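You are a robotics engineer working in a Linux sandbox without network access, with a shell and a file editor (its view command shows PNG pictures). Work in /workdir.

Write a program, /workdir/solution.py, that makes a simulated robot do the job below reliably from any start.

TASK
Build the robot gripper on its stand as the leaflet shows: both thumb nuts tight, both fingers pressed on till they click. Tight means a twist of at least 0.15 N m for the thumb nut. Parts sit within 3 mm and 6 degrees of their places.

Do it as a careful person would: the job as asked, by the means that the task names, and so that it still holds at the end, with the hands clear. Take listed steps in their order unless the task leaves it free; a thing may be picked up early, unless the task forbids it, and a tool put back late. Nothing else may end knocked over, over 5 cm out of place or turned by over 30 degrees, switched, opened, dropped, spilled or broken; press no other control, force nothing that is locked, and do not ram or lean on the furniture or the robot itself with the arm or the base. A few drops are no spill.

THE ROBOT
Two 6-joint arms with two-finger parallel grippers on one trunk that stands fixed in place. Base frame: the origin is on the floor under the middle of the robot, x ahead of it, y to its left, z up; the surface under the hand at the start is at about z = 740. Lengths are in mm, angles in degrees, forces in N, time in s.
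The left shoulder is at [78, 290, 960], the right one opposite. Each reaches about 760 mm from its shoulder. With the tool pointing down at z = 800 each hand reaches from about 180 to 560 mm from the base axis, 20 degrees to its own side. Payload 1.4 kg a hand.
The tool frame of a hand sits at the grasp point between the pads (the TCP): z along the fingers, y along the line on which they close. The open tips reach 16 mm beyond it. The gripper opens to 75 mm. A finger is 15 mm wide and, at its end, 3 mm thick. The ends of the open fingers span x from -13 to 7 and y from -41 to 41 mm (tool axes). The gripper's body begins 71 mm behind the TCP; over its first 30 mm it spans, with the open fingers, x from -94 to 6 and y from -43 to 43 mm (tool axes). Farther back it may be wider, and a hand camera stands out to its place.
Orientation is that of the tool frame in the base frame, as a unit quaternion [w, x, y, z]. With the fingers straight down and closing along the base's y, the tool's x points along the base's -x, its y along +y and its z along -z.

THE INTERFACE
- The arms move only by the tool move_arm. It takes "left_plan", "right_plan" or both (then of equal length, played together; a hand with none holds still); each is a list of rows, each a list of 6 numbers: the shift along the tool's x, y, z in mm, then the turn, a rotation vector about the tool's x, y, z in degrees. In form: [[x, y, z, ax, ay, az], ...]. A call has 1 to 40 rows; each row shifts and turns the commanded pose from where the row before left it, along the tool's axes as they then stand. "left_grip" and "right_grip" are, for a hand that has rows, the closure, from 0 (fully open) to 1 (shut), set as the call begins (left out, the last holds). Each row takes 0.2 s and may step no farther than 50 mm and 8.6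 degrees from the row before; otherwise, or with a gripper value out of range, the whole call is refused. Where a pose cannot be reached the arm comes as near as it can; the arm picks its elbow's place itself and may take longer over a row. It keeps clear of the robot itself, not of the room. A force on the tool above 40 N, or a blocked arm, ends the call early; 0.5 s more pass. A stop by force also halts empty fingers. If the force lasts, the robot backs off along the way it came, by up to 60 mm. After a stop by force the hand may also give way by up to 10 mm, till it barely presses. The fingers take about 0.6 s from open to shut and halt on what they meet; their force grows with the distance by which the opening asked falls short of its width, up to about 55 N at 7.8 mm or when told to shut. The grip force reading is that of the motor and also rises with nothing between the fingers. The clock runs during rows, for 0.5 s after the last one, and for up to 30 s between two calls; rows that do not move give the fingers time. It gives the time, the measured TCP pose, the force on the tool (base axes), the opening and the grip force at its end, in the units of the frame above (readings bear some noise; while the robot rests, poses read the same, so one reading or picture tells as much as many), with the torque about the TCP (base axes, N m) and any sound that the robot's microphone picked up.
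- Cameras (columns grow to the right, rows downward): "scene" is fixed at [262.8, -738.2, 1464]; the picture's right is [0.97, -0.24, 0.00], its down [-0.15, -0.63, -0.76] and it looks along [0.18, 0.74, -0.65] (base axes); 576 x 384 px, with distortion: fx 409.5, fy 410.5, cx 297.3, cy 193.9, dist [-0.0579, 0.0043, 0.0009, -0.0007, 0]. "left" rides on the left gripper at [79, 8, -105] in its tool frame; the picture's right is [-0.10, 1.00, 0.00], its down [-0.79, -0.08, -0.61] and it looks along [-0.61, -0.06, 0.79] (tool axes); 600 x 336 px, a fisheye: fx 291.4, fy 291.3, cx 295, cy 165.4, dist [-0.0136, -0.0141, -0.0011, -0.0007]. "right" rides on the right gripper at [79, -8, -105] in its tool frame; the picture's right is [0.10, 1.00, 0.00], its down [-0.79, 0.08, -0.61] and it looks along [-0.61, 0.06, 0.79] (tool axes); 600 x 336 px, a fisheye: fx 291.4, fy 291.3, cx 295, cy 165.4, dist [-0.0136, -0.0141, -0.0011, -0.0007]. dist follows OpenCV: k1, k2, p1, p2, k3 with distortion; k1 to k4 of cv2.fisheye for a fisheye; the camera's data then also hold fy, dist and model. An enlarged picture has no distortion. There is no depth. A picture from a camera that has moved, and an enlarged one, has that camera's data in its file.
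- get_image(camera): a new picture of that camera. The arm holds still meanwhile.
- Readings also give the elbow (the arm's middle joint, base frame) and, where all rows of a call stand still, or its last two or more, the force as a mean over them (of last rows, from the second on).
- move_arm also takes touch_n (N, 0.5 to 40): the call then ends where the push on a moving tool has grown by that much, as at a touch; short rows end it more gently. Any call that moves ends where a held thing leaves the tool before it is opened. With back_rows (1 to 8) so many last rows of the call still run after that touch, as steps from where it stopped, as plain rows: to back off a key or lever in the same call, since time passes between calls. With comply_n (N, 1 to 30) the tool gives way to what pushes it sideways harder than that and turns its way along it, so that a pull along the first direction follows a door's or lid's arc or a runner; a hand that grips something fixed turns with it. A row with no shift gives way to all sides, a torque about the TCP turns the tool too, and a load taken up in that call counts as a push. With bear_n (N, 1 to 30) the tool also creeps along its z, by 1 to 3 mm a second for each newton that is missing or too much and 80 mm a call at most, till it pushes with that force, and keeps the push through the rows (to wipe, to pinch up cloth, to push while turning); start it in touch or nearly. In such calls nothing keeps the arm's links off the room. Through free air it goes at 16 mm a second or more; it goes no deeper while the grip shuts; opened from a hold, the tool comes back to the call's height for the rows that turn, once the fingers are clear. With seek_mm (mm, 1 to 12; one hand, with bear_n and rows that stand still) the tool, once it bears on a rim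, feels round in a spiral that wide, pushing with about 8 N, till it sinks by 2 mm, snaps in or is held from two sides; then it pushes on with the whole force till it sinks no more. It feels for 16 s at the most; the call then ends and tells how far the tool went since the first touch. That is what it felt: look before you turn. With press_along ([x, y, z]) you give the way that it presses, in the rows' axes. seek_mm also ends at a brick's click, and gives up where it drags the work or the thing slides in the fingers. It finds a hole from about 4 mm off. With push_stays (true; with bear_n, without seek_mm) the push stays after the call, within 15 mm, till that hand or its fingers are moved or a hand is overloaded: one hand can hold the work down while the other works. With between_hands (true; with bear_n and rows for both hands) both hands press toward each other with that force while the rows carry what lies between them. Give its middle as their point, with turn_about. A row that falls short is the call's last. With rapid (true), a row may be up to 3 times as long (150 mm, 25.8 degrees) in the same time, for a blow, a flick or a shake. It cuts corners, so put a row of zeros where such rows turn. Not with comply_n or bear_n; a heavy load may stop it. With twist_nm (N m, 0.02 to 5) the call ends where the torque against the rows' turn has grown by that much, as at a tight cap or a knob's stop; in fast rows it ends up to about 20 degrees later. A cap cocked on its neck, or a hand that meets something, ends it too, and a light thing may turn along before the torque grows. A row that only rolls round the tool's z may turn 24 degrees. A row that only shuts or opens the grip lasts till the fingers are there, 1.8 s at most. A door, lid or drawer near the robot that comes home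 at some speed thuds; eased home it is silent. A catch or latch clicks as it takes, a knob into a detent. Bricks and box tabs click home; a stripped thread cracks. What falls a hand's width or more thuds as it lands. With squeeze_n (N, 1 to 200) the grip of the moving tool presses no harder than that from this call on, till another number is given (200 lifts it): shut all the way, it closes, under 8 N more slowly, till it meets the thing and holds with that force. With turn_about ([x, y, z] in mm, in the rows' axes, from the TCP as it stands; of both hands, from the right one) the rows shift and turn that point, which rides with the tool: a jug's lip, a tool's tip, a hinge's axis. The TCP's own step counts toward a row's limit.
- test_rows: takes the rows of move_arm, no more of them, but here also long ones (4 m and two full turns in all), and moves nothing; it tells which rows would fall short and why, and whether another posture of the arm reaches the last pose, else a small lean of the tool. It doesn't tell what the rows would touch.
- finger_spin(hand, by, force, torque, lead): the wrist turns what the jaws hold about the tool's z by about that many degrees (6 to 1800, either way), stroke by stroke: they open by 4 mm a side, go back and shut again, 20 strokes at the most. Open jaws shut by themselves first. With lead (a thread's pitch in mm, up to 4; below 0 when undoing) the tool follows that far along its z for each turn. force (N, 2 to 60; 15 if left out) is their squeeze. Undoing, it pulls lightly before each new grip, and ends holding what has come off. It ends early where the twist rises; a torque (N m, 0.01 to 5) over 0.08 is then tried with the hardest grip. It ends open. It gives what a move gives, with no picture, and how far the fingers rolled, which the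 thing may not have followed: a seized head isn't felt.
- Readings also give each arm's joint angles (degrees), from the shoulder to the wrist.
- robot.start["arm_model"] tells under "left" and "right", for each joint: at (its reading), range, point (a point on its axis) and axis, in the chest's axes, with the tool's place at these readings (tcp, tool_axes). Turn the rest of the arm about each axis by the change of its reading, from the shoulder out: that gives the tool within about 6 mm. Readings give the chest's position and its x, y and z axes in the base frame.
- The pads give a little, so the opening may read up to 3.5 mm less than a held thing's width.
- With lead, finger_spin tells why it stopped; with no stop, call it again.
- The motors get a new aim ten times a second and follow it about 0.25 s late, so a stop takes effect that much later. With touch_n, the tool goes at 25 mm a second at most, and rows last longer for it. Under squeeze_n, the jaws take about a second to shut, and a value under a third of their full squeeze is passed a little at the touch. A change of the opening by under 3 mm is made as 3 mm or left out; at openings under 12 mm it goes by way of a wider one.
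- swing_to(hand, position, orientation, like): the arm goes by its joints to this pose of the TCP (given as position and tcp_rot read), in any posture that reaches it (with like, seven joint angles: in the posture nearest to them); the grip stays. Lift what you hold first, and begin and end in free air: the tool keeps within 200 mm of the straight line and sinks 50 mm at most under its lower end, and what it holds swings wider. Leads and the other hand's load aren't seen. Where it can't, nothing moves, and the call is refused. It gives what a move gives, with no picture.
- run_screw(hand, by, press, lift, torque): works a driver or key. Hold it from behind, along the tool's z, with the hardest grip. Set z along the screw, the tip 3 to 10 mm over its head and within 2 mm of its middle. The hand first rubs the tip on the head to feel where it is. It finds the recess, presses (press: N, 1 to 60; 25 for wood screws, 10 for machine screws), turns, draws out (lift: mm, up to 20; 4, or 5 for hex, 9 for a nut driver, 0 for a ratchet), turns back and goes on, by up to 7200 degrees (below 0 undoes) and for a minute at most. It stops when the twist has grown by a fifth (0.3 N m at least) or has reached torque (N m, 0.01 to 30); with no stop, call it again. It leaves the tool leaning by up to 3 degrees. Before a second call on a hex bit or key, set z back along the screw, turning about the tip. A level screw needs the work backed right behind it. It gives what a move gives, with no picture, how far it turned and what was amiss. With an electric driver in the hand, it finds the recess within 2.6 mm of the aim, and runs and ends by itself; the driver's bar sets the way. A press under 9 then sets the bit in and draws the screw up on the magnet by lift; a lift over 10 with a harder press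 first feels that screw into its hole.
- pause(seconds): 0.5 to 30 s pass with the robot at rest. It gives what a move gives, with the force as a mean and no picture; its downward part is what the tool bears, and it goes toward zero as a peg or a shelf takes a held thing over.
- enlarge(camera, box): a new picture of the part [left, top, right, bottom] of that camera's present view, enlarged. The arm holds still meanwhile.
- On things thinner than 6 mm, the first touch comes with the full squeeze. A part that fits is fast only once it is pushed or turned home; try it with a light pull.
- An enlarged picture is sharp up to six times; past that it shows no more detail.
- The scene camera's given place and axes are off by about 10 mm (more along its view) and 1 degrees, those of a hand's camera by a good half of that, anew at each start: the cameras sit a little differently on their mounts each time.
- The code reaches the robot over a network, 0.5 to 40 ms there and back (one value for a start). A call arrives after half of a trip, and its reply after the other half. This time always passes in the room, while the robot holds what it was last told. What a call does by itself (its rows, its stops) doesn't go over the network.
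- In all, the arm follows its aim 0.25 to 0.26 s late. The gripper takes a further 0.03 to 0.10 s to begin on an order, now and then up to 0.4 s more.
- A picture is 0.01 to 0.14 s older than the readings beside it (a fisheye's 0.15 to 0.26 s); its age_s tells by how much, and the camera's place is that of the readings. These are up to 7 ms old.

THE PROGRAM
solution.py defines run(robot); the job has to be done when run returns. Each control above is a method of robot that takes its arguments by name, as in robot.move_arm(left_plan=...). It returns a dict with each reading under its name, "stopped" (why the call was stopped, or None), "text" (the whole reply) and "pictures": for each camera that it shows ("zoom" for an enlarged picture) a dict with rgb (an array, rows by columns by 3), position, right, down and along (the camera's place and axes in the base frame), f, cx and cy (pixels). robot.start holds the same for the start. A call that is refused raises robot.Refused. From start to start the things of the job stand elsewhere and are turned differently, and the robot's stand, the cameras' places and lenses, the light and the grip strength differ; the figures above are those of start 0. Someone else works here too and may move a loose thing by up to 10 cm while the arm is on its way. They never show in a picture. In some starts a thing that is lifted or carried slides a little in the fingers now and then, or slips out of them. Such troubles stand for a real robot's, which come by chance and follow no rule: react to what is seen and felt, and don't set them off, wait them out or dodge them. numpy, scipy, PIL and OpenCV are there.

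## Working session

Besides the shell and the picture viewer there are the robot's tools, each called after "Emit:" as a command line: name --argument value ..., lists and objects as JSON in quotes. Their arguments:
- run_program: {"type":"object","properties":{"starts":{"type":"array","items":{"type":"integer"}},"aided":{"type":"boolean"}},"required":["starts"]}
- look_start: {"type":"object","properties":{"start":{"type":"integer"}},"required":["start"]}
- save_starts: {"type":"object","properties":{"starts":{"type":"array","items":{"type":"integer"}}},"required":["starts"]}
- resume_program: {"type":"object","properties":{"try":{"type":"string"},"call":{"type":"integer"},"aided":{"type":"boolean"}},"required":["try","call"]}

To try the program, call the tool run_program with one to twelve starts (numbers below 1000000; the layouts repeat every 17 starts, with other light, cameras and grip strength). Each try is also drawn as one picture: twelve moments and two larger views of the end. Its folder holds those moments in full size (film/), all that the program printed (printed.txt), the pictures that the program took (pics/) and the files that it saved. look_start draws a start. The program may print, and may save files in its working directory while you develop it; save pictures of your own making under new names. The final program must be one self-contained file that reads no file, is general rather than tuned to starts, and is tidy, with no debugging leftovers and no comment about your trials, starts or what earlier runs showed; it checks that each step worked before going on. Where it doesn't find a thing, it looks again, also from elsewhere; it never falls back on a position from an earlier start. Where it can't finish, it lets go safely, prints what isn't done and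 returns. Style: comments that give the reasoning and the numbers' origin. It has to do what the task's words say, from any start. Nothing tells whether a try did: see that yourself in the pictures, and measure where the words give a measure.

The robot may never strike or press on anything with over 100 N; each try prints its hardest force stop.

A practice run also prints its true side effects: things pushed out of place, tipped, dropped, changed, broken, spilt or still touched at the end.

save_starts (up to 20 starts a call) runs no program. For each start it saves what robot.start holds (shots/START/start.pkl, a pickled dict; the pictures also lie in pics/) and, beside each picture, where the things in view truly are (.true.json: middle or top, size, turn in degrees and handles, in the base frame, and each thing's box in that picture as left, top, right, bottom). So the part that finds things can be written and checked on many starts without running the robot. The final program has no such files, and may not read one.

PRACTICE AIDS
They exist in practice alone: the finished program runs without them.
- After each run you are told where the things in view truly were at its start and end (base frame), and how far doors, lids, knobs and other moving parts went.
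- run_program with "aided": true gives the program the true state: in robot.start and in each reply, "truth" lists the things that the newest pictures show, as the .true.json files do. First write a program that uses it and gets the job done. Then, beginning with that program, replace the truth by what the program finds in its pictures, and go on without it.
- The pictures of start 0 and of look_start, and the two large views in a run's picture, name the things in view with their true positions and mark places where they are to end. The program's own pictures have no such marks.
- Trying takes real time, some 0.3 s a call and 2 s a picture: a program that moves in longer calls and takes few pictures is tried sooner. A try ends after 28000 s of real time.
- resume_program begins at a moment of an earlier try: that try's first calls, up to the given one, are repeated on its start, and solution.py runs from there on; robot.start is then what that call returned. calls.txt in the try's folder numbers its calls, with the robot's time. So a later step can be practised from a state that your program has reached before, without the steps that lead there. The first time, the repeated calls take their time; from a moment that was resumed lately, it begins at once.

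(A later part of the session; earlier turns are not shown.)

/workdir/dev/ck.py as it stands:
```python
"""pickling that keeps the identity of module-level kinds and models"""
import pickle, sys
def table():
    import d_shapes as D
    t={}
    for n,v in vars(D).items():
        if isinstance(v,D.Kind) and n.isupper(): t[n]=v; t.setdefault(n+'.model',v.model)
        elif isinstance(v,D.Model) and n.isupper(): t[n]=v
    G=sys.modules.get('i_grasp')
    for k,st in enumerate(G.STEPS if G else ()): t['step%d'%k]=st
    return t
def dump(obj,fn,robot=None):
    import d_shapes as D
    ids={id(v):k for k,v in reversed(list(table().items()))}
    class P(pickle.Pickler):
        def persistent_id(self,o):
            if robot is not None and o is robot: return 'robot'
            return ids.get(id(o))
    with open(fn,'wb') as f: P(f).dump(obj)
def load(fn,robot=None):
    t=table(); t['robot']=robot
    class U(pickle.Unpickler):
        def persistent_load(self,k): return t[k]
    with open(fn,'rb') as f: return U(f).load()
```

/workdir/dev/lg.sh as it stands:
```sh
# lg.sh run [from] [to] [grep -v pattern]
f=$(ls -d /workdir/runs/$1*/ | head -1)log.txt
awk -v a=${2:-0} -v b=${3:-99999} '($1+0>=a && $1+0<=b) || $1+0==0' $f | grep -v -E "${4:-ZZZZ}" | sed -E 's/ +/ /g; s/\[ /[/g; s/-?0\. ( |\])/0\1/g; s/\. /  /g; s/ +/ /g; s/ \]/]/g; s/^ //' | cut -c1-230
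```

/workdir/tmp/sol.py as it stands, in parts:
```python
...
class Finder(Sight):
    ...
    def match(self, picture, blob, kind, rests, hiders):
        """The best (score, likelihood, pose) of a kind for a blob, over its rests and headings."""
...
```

View /workdir/runs/042_start103/film.png

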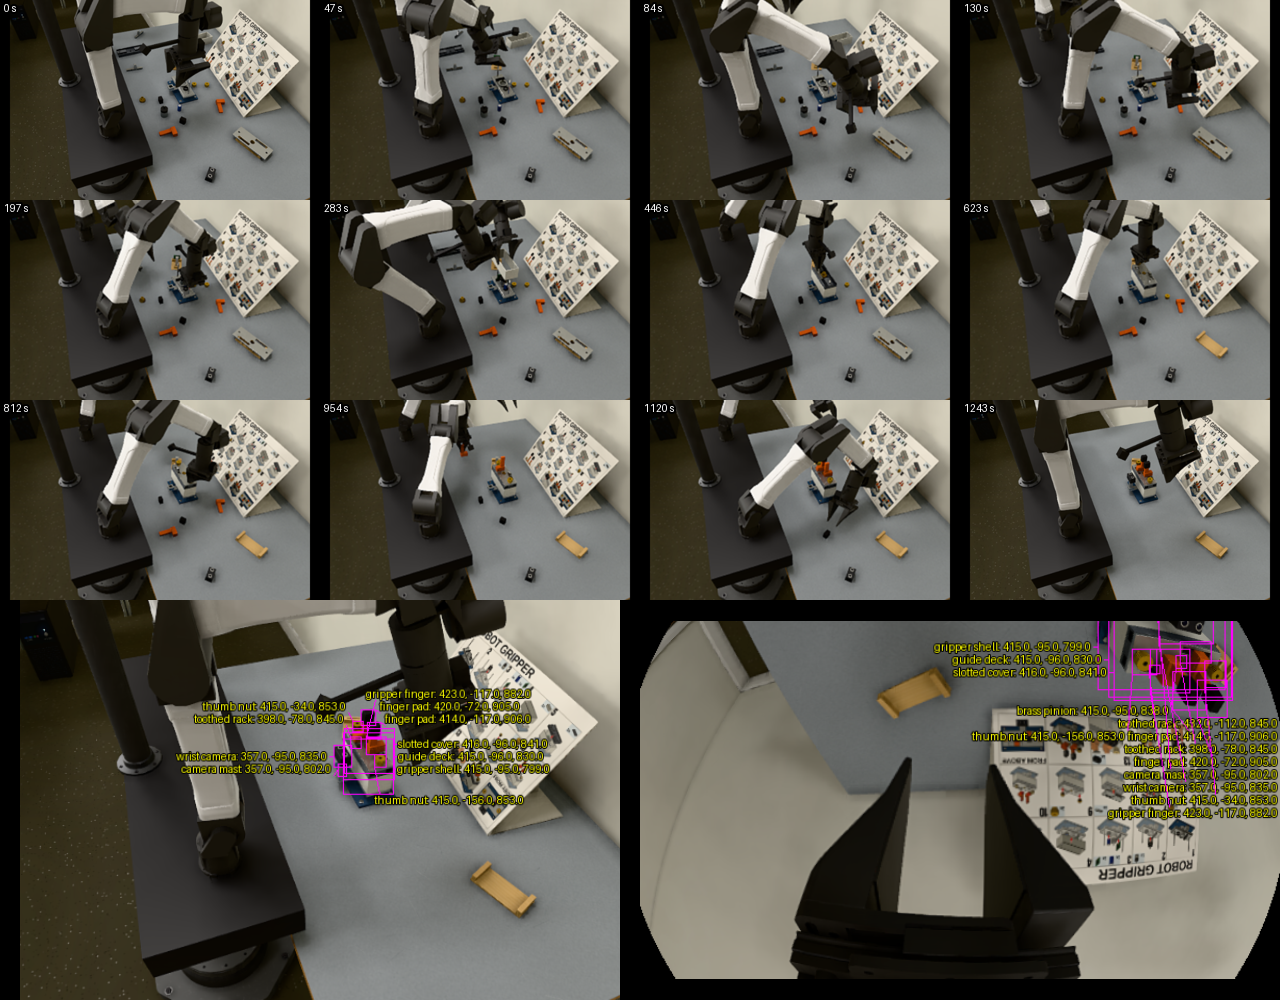

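```bash
cd /workdir; for s in 103 110; do echo == $s; sh dev/lg.sh 042_start$s 0 9999 'nudge|gate|blob|review|observe|guesses|hover|at grip| shut|watcher|dip to| down|in hand|checkpoint| plan .*seat [0-9 .]*\]\]$' | cut -c1-150 | tail -n +3; done
```

```text
== 103
182 262.9 SEATED driver board [0.52 0.35 -0.18 3.68 -0.05 0.34] 0.67
211 295.7 SEATED shell [-1.06 -0.04 1.26 -0.18 2.58 0] 0.60
259 350.7 SEATED deck [0.69 -0.4 0.39 0.09 -0.24 0.33] 0.74
288 400.8 SEATED pinion [0.24 0.46 0.08 -0.37 0.21 0] 0.56
331 451.0 SEATED rack [-0.05 0.84 0.09 0 -0.07 -0.01] 0.51
363 484.7 SEATED rack [0.6 -0.55 0.02 -0.04 0.5 -0.2] 0.48
400 526.0 SEATED cover [1.07 -0.19 0.46 -0.07 0.32 0.1] 0.78
403 533.8 HALT the thumb nut is not where it was
436 570.3 SEATED thumb nut [0.1 0.42 0.03 0.34 0.67 0] 0.62
436 570.3 swing right 228.00 5.00
441 582.0 nut at 6.12 inf
443 588.1 stroke False False 21.10 0.04 108.78
446 596.3 stroke False False 20.50 0.08 108.80
449 605.0 stroke False False 21.10 0.09 109.00
453 606.4 nut at 4.15 4.22
455 614.2 stroke False False 20.80 0.07 108.49
458 622.5 stroke False False 20.80 0.08 109.19
461 631.2 stroke False False 20.80 0.09 108.48
465 633.2 nut at 2.23 2.25
467 640.9 stroke False False 20.80 0.08 108.60
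470 649.6 stroke False False 21.10 0.07 108.35
473 658.3 stroke False False 20.80 0.04 108.53
477 659.7 nut at 0.32 0.33
481 668.9 STOP move_arm stopped in row 3 (right hand): the torque grew by the amount asked; the commanded pose is now the measured one
481 668.9 TEXT [stopped in row 3 (right hand): the torque grew by the amount asked; the commanded pose is now the measured one]
481 668.9 stroke True True 20.50 -0.27 66.58
487 679.2 STOP move_arm stopped in row 4 (right hand): the torque grew by the amount asked; the commanded pose is now the measured one
487 679.2 TEXT [stopped in row 4 (right hand): the torque grew by the amount asked; the commanded pose is now the measured one]
487 679.2 stroke True True 20.50 -0.23 69.29
519 713.6 SEATED thumb nut [0.93 0.64 0.12 0.34 0.19 0] 0.54
519 713.6 swing right 234.00 0.00
524 724.6 nut at 6.12 inf
526 731.0 stroke False False 20.80 0.03 109.71
529 739.9 stroke False False 20.80 0.08 109.37
532 748.3 stroke False False 21.10 0.07 109.41
536 749.7 nut at 4.37 4.17
538 757.9 stroke False False 20.80 0.08 110.02
541 766.7 stroke False False 20.80 0.04 109.18
544 775.6 stroke False False 21.10 0.05 109.32
548 777.6 nut at 2.42 2.42
550 785.4 stroke False False 20.80 0.06 109.39
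553 794.3 stroke False False 21.10 0.05 109.18
556 803.2 stroke False False 21.10 0.05 109.40
560 804.7 nut at 0.63 0.47
564 816.0 STOP move_arm stopped in row 7 (right hand): the torque grew by the amount asked; the commanded pose is now the measured one
564 816.0 TEXT [stopped in row 7 (right hand): the torque grew by the amount asked; the commanded pose is now the measured one]
564 816.0 stroke True True 20.10 -0.08 98.18
570 826.0 STOP move_arm stopped in row 3 (right hand): the torque grew by the amount asked; the commanded pose is now the measured one
570 826.0 TEXT [stopped in row 3 (right hand): the torque grew by the amount asked; the commanded pose is now the measured one]
570 826.0 stroke True True 20.80 -0.42 69.29
600 865.1 TEXT [heard: snap]
603 866.0 pressed 14 True [0.04 -1.47 0.37 1.39 -0.86 -0.65]
603 866.0 rack off by [0 0.93 0]
608 870.1 SEATED finger [0.51 -2.49 0.31 0.42 -0.06 -0.64] 0.80
613 879.6 SEATED finger [-0.29 -0.85 0.65 0.15 -0.67 -1.41] 0.72
664 972.5 resought 311/332 [fing:233/0.75 rack:88/0.64 stand:129/0.75 cove:200/0.62 thum:106/0.46 fing:109/0.57 rack:39/0.45 cove:221/0.66 shel:67/0.2
668 975.6 resought 294/324 [fing:240/0.69 rack:79/0.65 stand:132/0.72 cove:195/0.54 thum:103/0.63 fing:114/0.56 rack:43/0.32 cove:225/0.70 shel:68/0.1
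674 981.7 TEXT [heard: snap]
677 982.6 pressed 14 True [0.2 -0.3 0.25 0.4 -0.14 -0.1]
677 982.6 rack off by [0 0.15 0]
682 986.6 SEATED finger [0.28 0.98 0.37 0.88 0.39 -0.19] 0.64
716 1048.0 HALT the finger pad is not where it was
736 1075.4 resought 441/505 [fing:193/0.63 fing:123/0.47 cove:90/0.64 pini:60/0.64 fing:176/0.30 fing:298/0.70 thum:41/0.71 thum:68/0.80] [0.2 0 -0.2 
741 1079.6 resought 428/472 [fing:200/0.62 fing:81/0.62 cove:94/0.72 pini:65/0.66 fing:188/0.26 fing:296/0.69 thum:28/0.72 thum:71/0.81] [0.1 -0 -0.1 
744 1082.1 resought 395/445 [fing:211/0.61 fing:92/0.50 cove:92/0.69 pini:47/0.52 fing:197/0.27 fing:232/0.72 thum:77/0.79] [0 -0 -0.1 0.2 0 0.1 0.2 -
747 1084.2 resought 432/480 [fing:194/0.61 fing:89/0.61 cove:83/0.70 pini:46/0.85 fing:185/0.30 fing:292/0.69 thum:72/0.81] [0 0 -0.1 0 0 -0 -0.1 -0.1
754 1090.6 resought 436/478 [fing:200/0.61 fing:89/0.57 cove:87/0.68 pini:60/0.81 fing:188/0.28 fing:298/0.71 thum:28/0.67 thum:71/0.82] [-0 -0 0 -0 -
757 1093.0 resought 381/265 [fing:203/0.61 fing:91/0.60 cove:108/0.76 pini:55/0.77 fing:187/0.24 fing:240/0.66 thum:31/0.63 thum:77/0.79] [0 -0 -0 -0.
764 1103.1 resought 488/542 [fing:194/0.59 fing:89/0.67 cove:85/0.67 pini:61/0.86 fing:185/0.39 fing:338/0.72 cove:72/0.62 thum:46/0.77] [0.1 0 -0.1 0
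767 1105.1 resought 475/526 [fing:196/0.60 fing:88/0.67 cove:90/0.74 pini:63/0.83 fing:187/0.35 fing:354/0.66 cove:81/0.57 thum:48/0.76] [0 -0 -0 0.1 
770 1107.7 resought 465/503 [fing:221/0.56 fing:93/0.64 cove:96/0.66 pini:55/0.88 fing:195/0.39 fing:290/0.71 thum:32/0.61 cove:96/0.58 thum:47/0.74] 
775 1112.3 SEATED finger pad [0.32 0.17 0.32 0.34 -0.44 -0.53] 0.62
788 1135.3 resought 207/230 [fing:104/0.38 fing:222/0.76] [-0.2 -0 0.1 0 -0.4 -0 0.1 0 -0.1 0.2 -0 0]
792 1137.8 resought 406/429 [fing:116/0.38 fing:259/0.75 fing:69/0.80 fing:154/0.73 cove:32/0.79] [0 0 -0.1 -0.1 -0.2 0 -0.1 -0.1 -0 -0.1 -0 0]
803 1147.1 resought 267/290 [fing:129/0.33 fing:166/0.79 fing:43/0.65 fing:84/0.77 cove:49/0.74] [-0 -0 0.1 -0 -0 0 0 -0.2 0.1 -0.3 -0 0.1]
808 1151.4 SEATED finger pad [0.05 -0.45 0.4 -0.75 0.25 0.84] 0.59
841 1192.0 SEATED mast [-0.01 0.27 -0.87 -0 0.86 0.23] 0.70
866 1221.0 SEATED camera [0.68 -0.24 -0.23 -0.18 -0.43 0.07] 0.63
871 1228.8 FINAL [0 1.11 0] [0.44 0.79 0.25 0.83 -0.59 -0.45] [-0.29 -0.86 0 -0.1 0.01 -1.4]
876 1234.2 FINAL [0 0.18 0] [0.38 0.43 0.07 0.57 -0.63 -0.33] [0.26 0.99 0.02 0 0 -0.19]
== 110
175 265.4 resought 152/93 [capa:135/0.76 stand:1258/0.65 moto:276/0.56 capa:63/0.78 stand:1104/0.73 moto:228/0.49] [0.2 0.5 -0.5 3.2 0.2 0]
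175 265.4 SEATED capacitor [0.24 0.39 0.45 1.98 0.85 0] 0.71
212 312.1 SEATED driver board [0.31 0.81 -0.23 1.12 -0.27 0.39] 0.72
243 344.7 SEATED shell [-2.06 -0.76 1.15 -0.04 2.57 0.02] 0.56
249 355.1 SEATED shell [-0.02 -0.54 0.3 0.1 -0.63 0.09] 0.78
281 391.2 SEATED deck [-0.37 -0.2 0.1 0.12 0.2 0.07] 0.65
310 429.0 SEATED pinion [-0.39 1.19 0.12 0.22 0.06 0] 0.63
351 469.9 SEATED rack [0.22 0.45 0.12 0.14 -0.22 0.01] 0.58
358 482.4 STOP move_arm stopped in row 6 (left hand): the held thing left the tool; the commanded pose is now the measured one
358 482.4 TEXT [stopped in row 6 (left hand): the held thing left the tool; the commanded pose is now the measured one]
358 482.4 HALT the rack slipped from the jaws
421 554.1 SEATED rack [-0.83 0.28 0.01 -0.24 0.87 -0.17] 0.59
456 591.1 SEATED cover [-0.07 -0.37 -0.64 -0.42 0.02 -0.1] 0.80
477 618.8 resought 111/122 [thum:127/0.71 stand:70/0.37 deck:83/0.83 cove:349/0.85 thum:52/0.38 stand:125/0.40 deck:233/0.73 shel:150/0.66 pini:34/0.7
480 620.5 resought 108/121 [thum:130/0.70 stand:68/0.30 deck:82/0.83 cove:346/0.84 thum:55/0.31 stand:124/0.42 deck:231/0.72 shel:149/0.66 pini:34/0.8
486 624.3 resought 105/120 [thum:131/0.67 stand:67/0.31 deck:82/0.83 cove:341/0.82 thum:54/0.32 stand:126/0.43 deck:234/0.74 shel:150/0.65 pini:35/0.7
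490 627.1 resought 100/113 [thum:128/0.66 stand:68/0.31 deck:82/0.85 cove:346/0.83 thum:55/0.26 stand:125/0.44 deck:233/0.73 shel:156/0.67 pini:36/0.6
495 631.5 resought 98/113 [thum:136/0.60 stand:28/0.40 deck:81/0.81 cove:296/0.85 thum:56/0.31 stand:101/0.40 deck:229/0.69 shel:172/0.70 pini:34/0.71
500 635.8 SEATED thumb nut [-0.29 -0.78 0.59 0.04 1.42 0] 0.64
500 635.8 swing left 222.00 5.00
505 650.1 nut at 6.21 inf
507 656.1 stroke False False 21.00 0.08 -108.06
510 664.6 stroke False False 20.70 0.08 -108.09
513 672.6 stroke False False 21.00 0.06 -108.27
517 674.6 nut at 4.53 4.36
519 682.1 stroke False False 21.00 0.07 -107.71
522 690.0 stroke False False 20.70 0.10 -108.01
525 698.5 stroke False False 21.00 0.06 -107.82
529 699.9 nut at 3.01 2.68
531 707.5 stroke False False 20.70 0.09 -108.09
534 716.0 stroke False False 20.70 0.06 -107.95
537 724.4 stroke False False 21.00 0.06 -108.19
541 726.4 nut at 1.56 1.16
543 733.9 stroke False False 21.00 0.22 -106.99
546 741.8 stroke False False 21.00 0.05 -107.60
550 743.8 nut at 0.80 0.33
554 753.0 STOP move_arm stopped in row 4 (left hand): the torque grew by the amount asked; the commanded pose is now the measured one
554 753.0 TEXT [stopped in row 4 (left hand): the torque grew by the amount asked; the commanded pose is now the measured one]
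554 753.0 stroke True True 20.40 -0.18 -76.84
560 763.8 STOP move_arm stopped in row 4 (left hand): the torque grew by the amount asked; the commanded pose is now the measured one
560 763.8 TEXT [stopped in row 4 (left hand): the torque grew by the amount asked; the commanded pose is now the measured one]
560 763.8 stroke True True 20.40 -0.20 -77.38
593 803.1 resought 106/123 [thum:144/0.36 stand:27/0.40 deck:73/0.80 cove:238/0.75 thum:74/0.73 stand:53/0.25 deck:69/0.67 pini:54/0.80 thum:75/0.60 c
599 808.1 resought 112/123 [thum:144/0.40 stand:46/0.27 deck:72/0.78 cove:245/0.77 thum:76/0.71 stand:53/0.13 deck:67/0.69 pini:54/0.78 thum:70/0.62 c
607 814.2 SEATED thumb nut [0.51 -0.75 -0.02 0.27 0.25 0] 0.57
607 814.2 swing right 234.00 0.00
612 824.7 nut at 6.03 inf
614 831.0 stroke False False 20.70 0.07 110.37
617 839.9 stroke False False 21.00 0.05 109.99
620 848.8 stroke False False 21.00 0.10 110.22
624 850.2 nut at 4.25 4.08
626 858.1 stroke False False 21.00 0.08 109.98
629 866.5 stroke False False 21.00 0.00 109.78
632 875.3 stroke False False 20.70 0.09 110.19
636 877.3 nut at 2.59 2.30
638 885.2 stroke False False 20.70 0.09 109.66
641 893.5 stroke False False 21.00 0.05 110.02
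644 903.0 stroke False False 21.00 0.09 110.11
648 904.4 nut at 0.96 0.64
652 914.4 stroke True False 20.40 0.06 109.77
657 924.7 STOP move_arm stopped in row 4 (right hand): the torque grew by the amount asked; the commanded pose is now the measured one
657 924.7 TEXT [stopped in row 4 (right hand): the torque grew by the amount asked; the commanded pose is now the measured one]
657 924.7 stroke True True 20.40 -0.22 76.88
663 935.4 STOP move_arm stopped in row 4 (right hand): the torque grew by the amount asked; the commanded pose is now the measured one
663 935.4 TEXT [stopped in row 4 (right hand): the torque grew by the amount asked; the commanded pose is now the measured one]
663 935.4 stroke True True 20.40 -0.18 76.89
711 1013.3 TEXT [heard: snap]
714 1014.2 pressed 14 True [-0.16 -0.27 -0.18 -0.16 0.56 -0.07]
714 1014.2 rack off by [0 -0.63 0]
719 1018.4 SEATED finger [-0.34 -0.41 -0.1 -0.01 -0.03 -0.04] 0.70
750 1057.7 TEXT [heard: snap]
753 1058.6 pressed 14 True [0.57 1.29 0.36 -0.13 1.13 -1.27]
753 1058.6 rack off by [0 -0.16 0]
758 1062.8 SEATED finger [0.54 1.36 0.19 0.91 0.34 -1.89] 0.70
777 1085.3 resought 510/567 [fing:199/0.45 fing:196/0.79 cove:136/0.62 fing:92/0.34 fing:282/0.84 deck:28/0.96 shel:27/0.80 thum:85/0.77 thum:39/0.55 
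782 1089.5 resought 464/502 [fing:205/0.48 fing:176/0.70 cove:111/0.57 fing:93/0.32 fing:257/0.82 deck:37/0.97 shel:33/0.77 thum:97/0.71 thum:39/0.57 
787 1094.8 resought 412/445 [fing:204/0.52 fing:126/0.78 cove:122/0.57 fing:97/0.45 fing:200/0.82 deck:46/0.85 shel:43/0.86 thum:111/0.66 thum:40/0.58
792 1099.0 SEATED finger pad [0.24 0.39 0.43 1.43 0.08 -0.46] 0.63
836 1153.6 SEATED finger pad [-0.3 -0.2 0.33 -2.67 -1.14 -1.21] 0.62
871 1193.1 pressed 6 False [0.54 0.13 1.04 -0.21 -0.71 -0.09]
876 1196.9 pressed 12 False [-0.04 -0.51 0.01 -0.41 -1.07 -0.43]
881 1201.0 SEATED mast [0.62 -0.22 -0.26 0.09 -0.31 1.32] 0.66
906 1229.8 SEATED camera [-0.72 0.52 -0.36 -0.26 -0.14 -0.27] 0.60
911 1237.2 FINAL [0 -0.63 0] [0.42 0.58 -0.01 0.57 -0.7 -1.11] [-0.35 -0.41 0.02 -0 0 -0.04]
916 1242.7 FINAL [0 -0.3 0] [-0.03 0.36 0.03 -0.13 0.05 0.72] [0.5 1.38 0.05 0.11 0.01 -1.89]
```

```bash
cd /workdir; sh dev/lg.sh 042_start107 388 400 | head -30; echo; sh dev/lg.sh 042_start106 935 1010 'nudge|guesses'; sh dev/lg.sh 042_start106 1046 1080 'nudge|guesses|File|~~|^[a-z]'; cat dev/kv.py
```

```text
388 483.6 observe [rack:410/0.77 stand:123/0.69 deck:461/0.81 pini:252/0.18 rack:214/0.64 stand:388/0.79 deck:581/0.81 pini:127/0.36 shel:217/0.80] [-0.2 0.1 0.2 -0.2 -0 0.1]
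388 483.6 guesses [0.65]
388 483.6 SEATED rack [-0.36 1.63 0.23 -0.16 -0.09 0.1] 0.65
388 483.6 checkpoint 8 cpu 73.29
388 483.6 plan cover@[435, -213, 761]/0.90 7.07 [[r [435 -213.] 56 50 2.21] [r seat 56 50 4.86]]
391 487.4 hover 0.86 [0.12 -2.42 -1.07 -0.2 -0.35 0.07]
393 489.5 at grip 0.38 [11.04 4.37 -9.89 -0.8 0.08 -0.03]
394 490.8 nudge [-1.8 0 0 3.41 0 -2.42] [-2.08 0.01 0.08 3.79 0.19 -2.39]
395 490.8 at grip 0.78 [-13.63 -2.21 13.65 -0.26 -0.98 -2.09]
396 492.1 nudge [2.36 0.34 0 -3.2 -0.91 0] [3.08 0.31 -0.09 -3.69 -1.01 0.17]
397 492.1 at grip 0.24 [27.14 -0.46 -31.04 1.99 0.76 3.76]
398 494.7 shut 55.60 56.00 31.30
400 496.4 in hand 0.22 [-10.27 -0.09 -13.12 0.71 48.88 1.54] 55.60
400 496.4 Traceback (most recent call last):
File "/workdir/dev/devrun.py", line 33, in run
c.bring(step.kind,step)
~~~~~~~^^^^^^^^^^^^^^^^
File "/workdir/src/l_main.py", line 88, in bring
if self.leg(thing, step):
~~~~~~~~^^^^^^^^^^^^^
File "/workdir/src/l_main.py", line 53, in leg
h, site = self.plan(thing, step)
~~~~~~~~~^^^^^^^^^^^^^
File "/workdir/src/i_grasp.py", line 195, in plan
raise Stuck("no grip brings the %s to its place" % thing.kind.name)
i_grasp.Stuck: no grip brings the cover to its place


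935 1261.3 observe [fing:312/0.83 cove:443/0.84 deck:118/0.90 pini:62/0.42 thum:113/0.40 fing:275/0.65 shel:26/0.57 cove:210/0.78 deck:46/0.59 thum:34/0.69 thum:42/0.52] [0.4 -1 0.3 0.5 0.4 -0.4 0 0 -0 -0.2 -0.1 0.2]
935 1261.3 SEATED finger [0.22 -0.66 0.34 0.45 0.63 -0.59] 0.72
935 1261.3 checkpoint 13 cpu 142.79
935 1261.3 plan finger pad@[345, -55, 752]/0.81 2.88 [[l [345 -55.] 23 30 0.44] [l seat 23 31 2.44]]
939 1270.1 hover 0.63 [-1.1 1.42 0.34 0.24 1.24 0.09]
941 1272.2 at grip 0.57 [0.95 -1.9 2.01 0.22 0.42 0.45]
943 1273.5 at grip 0.50 [-2.53 0.62 -1.48 -0.35 -0.01 0.87]
945 1274.8 at grip 0.52 [0.06 -0.09 0.25 -0.13 0.41 0.58]
946 1277.5 shut 21.50 23.00 31.30
948 1279.2 in hand 0.49 [-0.67 -0.31 0.33 -0.14 -2.24 0.19] 21.50
948 1279.2 plan finger pad@[344, -56, 752]/0.81 3.30 [[l seat 23 29 3.30]]
949 1282.5 watcher True 3278 200 376.71 0.15 -0.14
952 1287.6 in hand 0.44 [-0.1 0.62 0.24 -1.57 0.1 -1.1] 21.50
953 1287.6 observe [fing:166/0.50 fing:248/0.62 stand:57/0.88 cove:127/0.56] [-0.3 -0.1 0.5 -0.6 0.2 -0.4 0.4 0 -0 0.5 0.9 0.2]
953 1287.6 gate [1.64 -0.2 11.68 -0.92 -0.75 2.38]
955 1290.1 gate [-0.21 -0.01 2.74 -0.34 0.16 0.19]
957 1290.1 observe [fing:183/0.49 fing:339/0.71 cove:118/0.58 fing:56/0.44 fing:253/0.77 cove:179/0.89 deck:39/0.97 pini:42/0.38 thum:80/0.79] [0.4 -0 -0.6 -0 0 0.3 -0.4 0 0.3 0.1 -0 0]
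957 1290.1 gate [-0.13 0.9 2.9 -0.28 0.05 -0.13]
958 1291.7 gate [3.02 -2.7 0 -0.55 0.18 -0.36]
959 1292.9 gate [-1.92 0.05 2.45 -0.03 0.65 -0.43]
960 1294.0 gate [2.26 -1.69 2.56 -0.54 -0.21 -0.66]
961 1295.2 gate [0.6 -0.62 1.63 -0.25 0.16 -0.64]
961 1295.2 gate [0.6 -0.62 1.63 -0.25 0.16 -0.64]
963 1295.2 observe [fing:182/0.50 fing:340/0.74 stand:26/0.89 cove:122/0.56 fing:56/0.42 fing:248/0.77 cove:211/0.90 deck:38/0.85 pini:43/0.41 thum:91/0.76] [0.1 -0 -0.1 0.1 0 0 0 0.1 0.1 0 0 0]
963 1295.2 gate [0.65 -0.13 1.51 -0.21 0.32 -0.74]
964 1297.2 dip to 12.40 [1.07 -0.65 21 -0.54 -0.7 0.02] [8.7 -3.8 2.8]
966 1297.2 observe [fing:199/0.48 fing:245/0.76 cove:109/0.55 fing:50/0.46 fing:191/0.80 cove:231/0.89 deck:52/0.89 pini:45/0.39 thum:91/0.77] [-0.1 -0 0.1 -0 -0.2 -0 -0 -0 0.2 -0.2 0.2 -0.2]
966 1297.2 down [0.84 -0.05 20.82 -0.91 -0.97 0.28]
967 1298.9 gate [0.16 0.02 0.91 -0.77 -0.9 0.34]
969 1298.9 observe [fing:186/0.51 fing:336/0.71 cove:111/0.52 fing:53/0.46 fing:245/0.76 cove:209/0.88 deck:36/0.84 pini:42/0.42 thum:91/0.77] [0 0.1 -0 0.2 0 0.1 -0 -0 -0.1 0.2 -0.2 0.2]
969 1298.9 gate [1.21 -0.09 1.09 -0.54 -0.62 0.03]
970 1300.6 gate [0.79 0.46 0.67 -0.41 0.02 1.55]
971 1301.8 gate [-0.16 -0.33 0.5 -0.63 0.22 1.38]
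971 1301.8 gate [-0.16 -0.33 0.5 -0.63 0.22 1.38]
973 1301.8 observe [fing:186/0.50 fing:262/0.66 cove:108/0.53 fing:53/0.47 fing:243/0.80 cove:219/0.90 deck:40/0.84 pini:42/0.45 thum:92/0.77] [-0 -0.1 0.1 0.2 0.1 0.3 0.1 -0.1 0 -0.1 -0.1 -0.1]
973 1301.8 gate [-0.55 -0.87 0.89 -0.43 0.19 1.06]
974 1303.8 dip to 12.40 [2.79 -1.57 21.62 -0.63 -1.13 0.29] [11 -5 5.1]
976 1303.8 observe [fing:193/0.51 fing:200/0.74 cove:112/0.55 fing:57/0.46 fing:190/0.81 cove:229/0.91 deck:52/0.86 pini:44/0.34 thum:90/0.76] [-0 0.2 0 0.9 0 -0 -0.1 -0.1 0.3 -1.8 0.3 0]
976 1303.8 down [0.72 -1.11 21.29 -0.89 -2.08 -0.15]
979 1312.2 watcher True 3241 200 417.55 0.10 -0.26
979 1312.2 gate [-1.35 0.03 7.8 -0.93 -2.35 -0.46]
979 1312.2 HALT out of the left arm's reach
979 1312.2 plan finger pad@[468, -26, 926]/0.81 11.66 [[l [340 280.] 23 28 0.40] [r [340 280.] 23 40 1.00] [r seat 23 40 3.25]]
981 1318.9 in hand 0.40 [-0.82 -0.62 3.76 -0.02 31.63 -0.68] 21.50
985 1327.9 plan finger pad@[340, 280, 752]/0.81 4.26 [[r [340 280.] 23 40 1.00] [r seat 23 40 3.25]]
989 1336.1 hover 0.46 [20.79 -2.66 -0.52 0.07 -0.46 -1.23]
991 1338.0 HALT the finger pad is not where it was
995 1347.5 review []
995 1347.5 blob wood [327 267.] []
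995 1347.5 blob black [328 268.] [[finger pad 0.74]]
995 1347.5 plan finger pad@[328, 267, 747]/0.74 15.04 [[l [335 278.] 23 30 4.17] [l seat 23 60 10.10]]
998 1355.2 hover 0.71 [1.43 2.41 -0.69 0.05 0.33 -0.04]
1000 1357.3 at grip 0.69 [0.02 2.87 2.52 -0.33 -0.04 -0.27]
1002 1358.6 at grip 0.58 [-0.24 2.82 2.69 -0.33 -0.16 -0.31]
1004 1359.9 at grip 0.58 [-0.37 2.72 2.74 -0.34 -0.19 -0.57]
1005 1362.6 shut 21.50 23.00 36.50
1007 1364.3 in hand 0.67 [1.2 -0.32 -1.01 -0.03 0.05 -0.11] 21.50
1007 1364.3 plan finger pad@[332, 266, 747]/0.74 10.06 [[l seat 23 60 10.06]]
1008 1367.9 watcher True 3275 200 270.54 0.10 -0.08
File "/workdir/dev/devrun.py", line 33, in run
c.bring(step.kind,step)
~~~~~~~^^^^^^^^^^^^^^^^
File "/workdir/src/l_main.py", line 88, in bring
if self.leg(thing, step):
~~~~~~~~^^^^^^^^^^^^^
File "/workdir/src/l_main.py", line 53, in leg
h, site = self.plan(thing, step)
~~~~~~~~~^^^^^^^^^^^^^
File "/workdir/src/i_grasp.py", line 195, in plan
raise Stuck("no grip brings the %s to its place" % thing.kind.name)
i_grasp.Stuck: no grip brings the finger pad to its place

1046 1399.2 observe [fing:214/0.83 fing:205/0.77 cove:30/0.73 fing:167/0.48 fing:142/0.87 cove:130/0.91 pini:48/0.33 thum:46/0.90] [-1.5 0.9 0.6 -1.9 -0.6 -0.1 -0 0.2 0 0.9 0.1 0.3]
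1046 1399.2 SEATED finger pad [0.44 -0.56 0.27 -2.19 0.37 -0.6] 0.59
1046 1399.2 checkpoint 14 cpu 157.05
1046 1399.2 plan finger pad@[328, -464, 752]/0.92 2.04 [[r [328 -464.] 16 20 0.20] [r seat 16 20 1.84]]
1049 1404.3 hover 0.43 [-1.13 2.87 3.25 0.55 0.3 -1.41]
1051 1406.4 at grip 0.54 [4.17 -0.28 -1.2 -0.43 -0.01 -0.26]
1053 1407.7 at grip 0.49 [1.58 -0.13 -0.46 -0.51 -0.71 -0.84]
1054 1410.3 shut 14.80 16.00 35.20
1056 1412.1 in hand 0.45 [-0.14 0.41 8.32 -1.1 -51.74 -0.31] 14.80
1056 1412.1 plan finger pad@[325, -470, 752]/0.92 10.40 [[r [340 -340.] 16 32 1.44] [r [340 -340.] 23 20 0.20] [r seat 23 19 1.77]]
1058 1418.1 in hand 0.62 [-0.14 -0.02 0.26 -0.46 -0.79 -0.49] 14.80
1062 1423.8 plan finger pad@[340, -340, 752]/0.92 1.96 [[r [340 -340.] 23 20 0.20] [r seat 23 19 1.77]]
1065 1428.8 hover 0.51 [-3.33 -12.47 -1.93 -1.22 0.38 1.29]
1067 1430.8 HALT the finger pad is not where it was
1070 1435.5 review []
1070 1435.5 blob brass [200 -451.] []
1070 1435.5 blob wood [365 -333.] []
1070 1435.5 blob wood [200 -440.] []
1070 1435.5 blob black [364 -333.] [[finger pad 0.87]]
1070 1435.5 blob grey [202 -396.] []
1070 1435.5 plan finger pad@[363, -330, 752]/0.87 27.58 [[r [363 -330.] 16 37 4.50 skew 10.00] [r [340 267.] 16 50 4.17] [l [340 267.] 16 40 3.52] [l seat 16 50 5.91]]
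1073 1443.9 hover 0.71 [-0.12 0.1 -0.66 -0.78 -0.02 -0.57]
1075 1446.0 at grip 0.45 [-1.65 -1.65 -2.59 0.7 -0.62 -0.04]
1077 1447.3 at grip 0.41 [-0.97 -0.92 -1.58 0.46 -0.36 -0.06]
1078 1450.4 shut 14.80 16.00 34.10
1080 1452.1 in hand 0.48 [0.49 0.48 -1.34 -0.78 1.54 -1.67] 14.80
1080 1452.1 Traceback (most recent call last):
c.bring(step.kind,step)
if self.leg(thing, step):
h, site = self.plan(thing, step)
raise Stuck("no grip brings the %s to its place" % thing.kind.name)

"""kv.py run pattern-or-numbers... [size=] [cols=] [raw] -> tmp/m.png of kept pictures with overlays"""
import sys; sys.path[:0]=['/workdir/src','/workdir/dev']
from viz import *
from i_grasp import *
import ck,glob,os
def loadk(f):
    d=ck.load(f); p=Picture.__new__(Picture); p.rgb=cv2.imdecode(d['jpg'],1)[...,::-1].copy(); p.f=d['f']; p.centre=d['centre']; p.size=np.array(p.rgb.shape[1::-1]); p.pose=d['pose']; p.grey=d['grey']
    p.hand=(hand_model(round(d['width'],1)),inv(d['mount'])); return p,d['solids']
if __name__=='__main__':
    o=dict(a.split('=') for a in sys.argv[2:] if '=' in a); run=glob.glob('/workdir/runs/'+sys.argv[1]+'*')[0]
    fs=sorted(glob.glob(run+'/k/*.pkl'),key=lambda f:int(os.path.basename(f).split('_')[1]))
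    sel=[]
    for a in sys.argv[2:]:
        if '=' in a: continue
        if a[0].isdigit():
            lo,hi=(a.split('-')*2)[:2]; sel+=[f for f in fs if int(lo)<=int(os.path.basename(f)[:4])<=int(hi)]
        else: sel+=[f for f in fs if a in os.path.basename(f)]
    size=int(o.get('size',400)); ims=[]
    for f in sel:
        p,solids=loadk(f); k=size/p.size.max()
        ims.append(overlay(p,[] if o.get('raw') else solids,k,gamma=1))
    mont(ims,int(o.get('cols',3)),labels=[os.path.basename(f)[:-4] for f in sel]); print(len(ims))
```

```bash
cd /workdir; python dev/kv.py 042_start107 391-400 cols=3 size=420; cp tmp/m.png tmp/m1.png; python dev/kv.py 042_start106 981-991 1049-1080 cols=5 size=280
```

```text
5
14
```

View /workdir/tmp/m1.png

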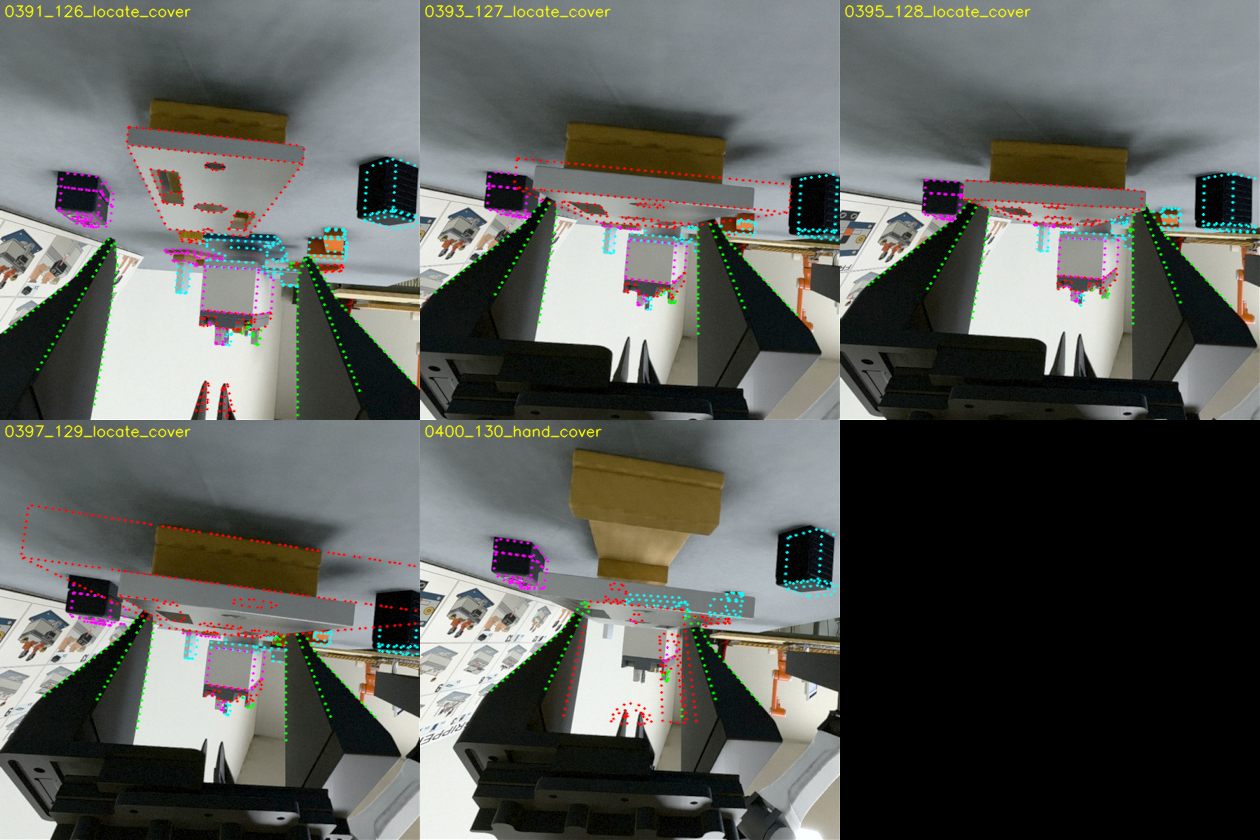

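View /workdir/tmp/m.png

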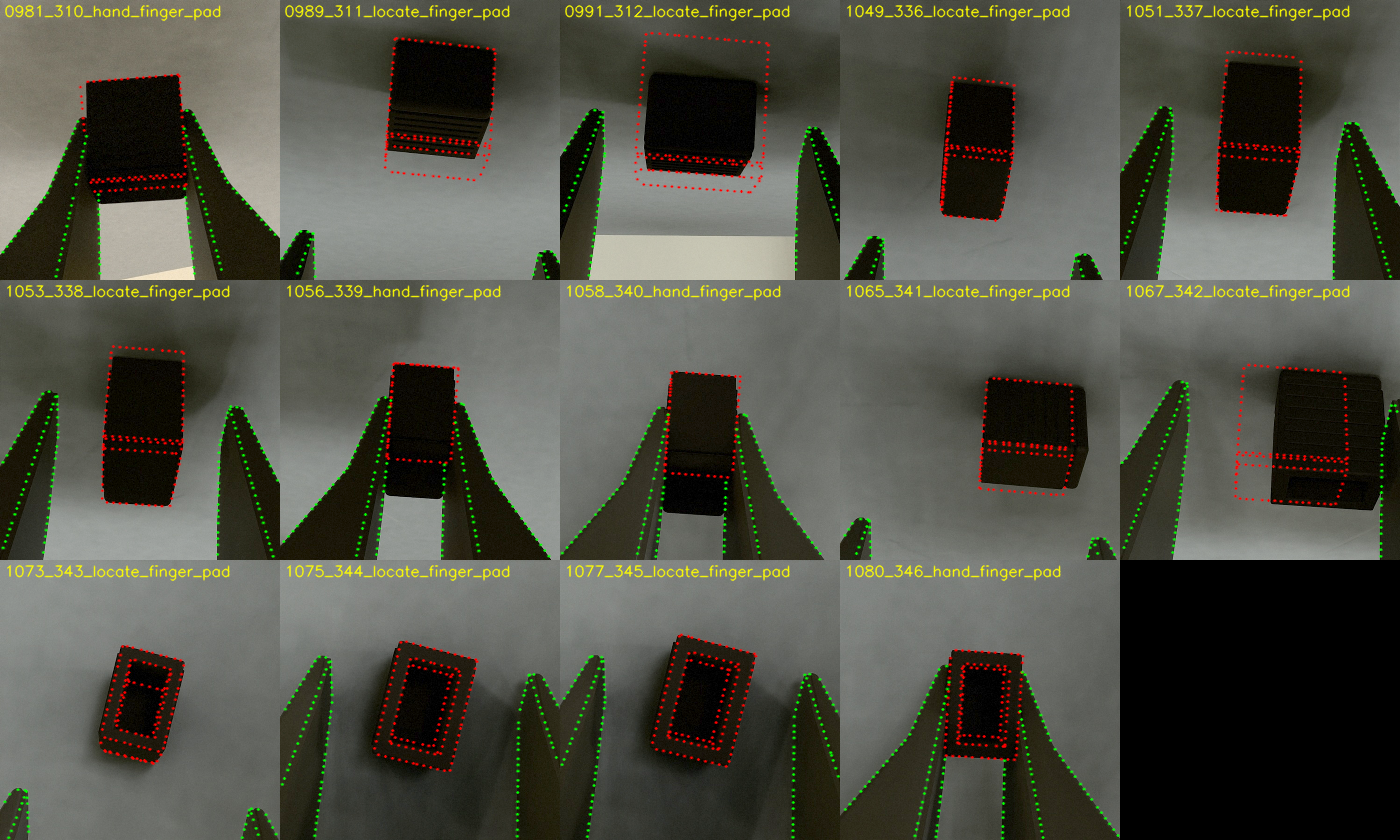

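```bash
cd /workdir; cat > dev/tries.py <<'EOF'
import sys,glob,re,numpy as np
np.set_printoptions(precision=1,suppress=True,linewidth=200)
num=lambda s:np.array([float(x) for x in re.findall(r'-?\d+\.?\d*(?:e-?\d+)?',s)])
want=sys.argv[2:]
for f in sorted(glob.glob('/workdir/runs/%s*/log.txt'%sys.argv[1])):
    kind=gate=dip=None; out={}
    for l in open(f):
        m=re.match(r'\s*(\d+)\s+[\d.]+\s+(.*)',l)
        if not m: continue
        n,t=m.groups()
        if t.startswith('plan'): kind=t[5:].split('@')[0]; lean=t
        elif t.startswith('gate'): gate=num(t); dip=None
        elif t.startswith('dip to') and dip is None: dip=num(t)
        elif t.startswith('down'):
            d=num(t); out.setdefault(kind,[]).append(d[2])
            if kind in want: print(f.split('/')[3],n,kind,'gate',gate,'dip',dip[1:4],'down',d,re.findall(r'seat \d+ \d+',lean))
    if not want: print(f.split('/')[3],' | '.join('%s %s'%(k[:10],' '.join('%.0f'%x for x in v)) for k,v in out.items()))
EOF
python dev/tries.py 04; python dev/tries.py 04 "finger pad" | cut -c5-
```

```text
040_start25 finger 2 1 | finger pad 5 22 2 | mast 1 | camera 5 5
041_start25 finger 1 1 | finger pad 22 22 22 22 22 22 1
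042_start103 motor -1 | capacitor -0 | driver boa -0 | shell 0 | deck 0 | pinion 0 | rack 0 0 | cover 18 | thumb nut 0 0 | finger 1 1 | finger pad 21 21 18 2 | mast -1 | camera 2
042_start106 motor 9 1 | capacitor -1 | driver boa 7 -0 | shell 1 | deck 1 | pinion 0 | rack -1 0 0 -0 | cover 18 | thumb nut 0 0 | finger 1 1 | finger pad 21 21 20 10
042_start107 motor 4 | capacitor 3 | driver boa -0 | shell 0 | deck 0 | pinion 0 | rack 0 0
042_start110 motor -1 | capacitor 1 | driver boa 0 | shell -0 | deck 1 | pinion 0 | rack 0 0 | cover 6 | thumb nut 7 1 6 -0 | finger 1 1 | finger pad 12 7 | mast 2 | camera 2
start25 828 finger pad gate [-0.3 -0.8  0.   1.9 -0.2 -1. ] dip [ 1.1  0.9 14. ] down [-0.1  1.   4.5 -0.3 -0.3  0.2] ['seat 23 43']
start25 860 finger pad gate [-0.1  0.   0.  -0.4  0.6  0.9] dip [-1.9  0.1 21.2] down [-0.5  0.4 21.5 -0.2  1.3 -0.2] ['seat 23 16']
start25 871 finger pad gate [-0.5  0.7  0.6  1.3 -0.6 -1. ] dip [-0.8  0.2 11.5] down [-0.4  0.8  2.3 -0.1  0.5 -0.1] ['seat 23 16']
start25 819 finger pad gate [-0.8  0.6  0.1  1.6  0.1 -1.6] dip [ 1.8  1.2 22.2] down [ 1.   1.8 22.5  0.7 -0.4 -0.2] ['seat 23 41']
start25 825 finger pad gate [-0.3  0.1  0.1  0.8 -0.7  0. ] dip [ 1.3  0.9 21.6] down [ 0.9  1.4 22.4 -0.3 -0.9  0.1] ['seat 23 41']
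start25 834 finger pad gate [-0.8  0.8  0.1 -0.6 -0.4 -0.6] dip [ 0.7  2.8 22.9] down [ 1.2  0.4 22.2  2.4  0.3  0.1] ['seat 23 41']
start25 848 finger pad gate [ 0.7  0.3  1.2  0.7 -0.3 -0.1] dip [ 2.8  1.  22.4] down [ 2.6 -0.  21.9  1.5 -0.5  0.2] ['seat 23 41']
start25 858 finger pad gate [ 0.1  0.8  0.1 -0.1  0.1 -0.6] dip [ 2.7  1.5 22.4] down [ 2.1  0.7 22.1  2.3 -0.  -0.1] ['seat 23 41']
start25 870 finger pad gate [ 0.7  0.5  0.1  0.3  0.1 -0.7] dip [ 2.6  1.4 21.9] down [ 2.6  0.1 21.9  1.5 -0.8  0.2] ['seat 23 41']
start25 910 finger pad gate [-0.4  0.2  0.4 -0.5 -0.1 -0.7] dip [-0.4  0.1 13.5] down [ 0.3 -0.   1.1  0.6 -0.3  0.1] ['seat 16 13']
start103 744 finger pad gate [ 0.6  0.1  0.  -0.9 -0.9  0.5] dip [ 1.6  0.2 20.7] down [ 0.9 -0.1 20.6  2.2 -1.1 -0.1] ['seat 23 59']
start103 757 finger pad gate [ 0.1  0.3  0.3  0.3 -0.4 -0.5] dip [ 4.3  0.6 20.2] down [ 1.   0.2 21.2  0.9 -4.8 -0. ] ['seat 23 59']
start103 770 finger pad gate [ 0.4  0.3  0.  -0.3 -0.1  0.3] dip [ 0.7  0.4 17.2] down [ 1.2 -0.2 18.3  1.2  0.1  0.1] ['seat 23 59']
start103 803 finger pad gate [-0.2  0.2  0.   0.3 -0.8 -1.4] dip [-0.7 -0.3 11.6] down [-0.3 -0.2  1.7 -0.1  0.7 -1.2] ['seat 16 59']
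start106 966 finger pad gate [ 0.7 -0.1  1.5 -0.2  0.3 -0.7] dip [ 1.1 -0.7 21. ] down [ 0.8 -0.1 20.8 -0.9 -1.   0.3] ['seat 23 29']
start106 976 finger pad gate [-0.6 -0.9  0.9 -0.4  0.2  1.1] dip [ 2.8 -1.6 21.6] down [ 0.7 -1.1 21.3 -0.9 -2.1 -0.1] ['seat 23 29']
start106 1025 finger pad gate [-0.5 -0.9 -0.7  0.2 -0.1  0.4] dip [ 3.5 -0.1 19.3] down [ 1.4 -0.6 20.4 -1.1 -2.3  0.9] ['seat 23 60']
start106 1041 finger pad gate [-0.1  0.3  0.1 -0.2 -0.3  2.7] dip [ 1.1 -0.5 14.4] down [ 1.5 -0.8  9.8 -0.7 -0.7  0.6] ['seat 23 60']
start110 787 finger pad gate [-0.8  0.3  0.   0.7 -0.7  0.8] dip [ 1.7 -0.7 15.8] down [ 1.2  0.3 11.6  0.1 -5.6 -0.6] ['seat 23 18']
start110 831 finger pad gate [-0.6  0.4  0.2  0.2  0.1 -1.4] dip [-0.4 -0.6 14. ] down [ 0.1 -0.3  6.8 -0.3  1.6 -0.6] ['seat 16 9']
```

```bash
cd /workdir; python dev/kv.py 042_start103 741 744 cols=2 size=640; cp tmp/m.png tmp/m1.png;  python dev/kv.py 042_start103 741 744 cols=2 size=640 raw=1; ls runs/042_start103/k | grep -E "^07(41|44)"
```

```text
4
4
0741_228_observe_finger_pad.pkl
0741_229_observe_finger_pad.pkl
0744_230_observe_finger_pad.pkl
0744_231_observe_finger_pad.pkl
```

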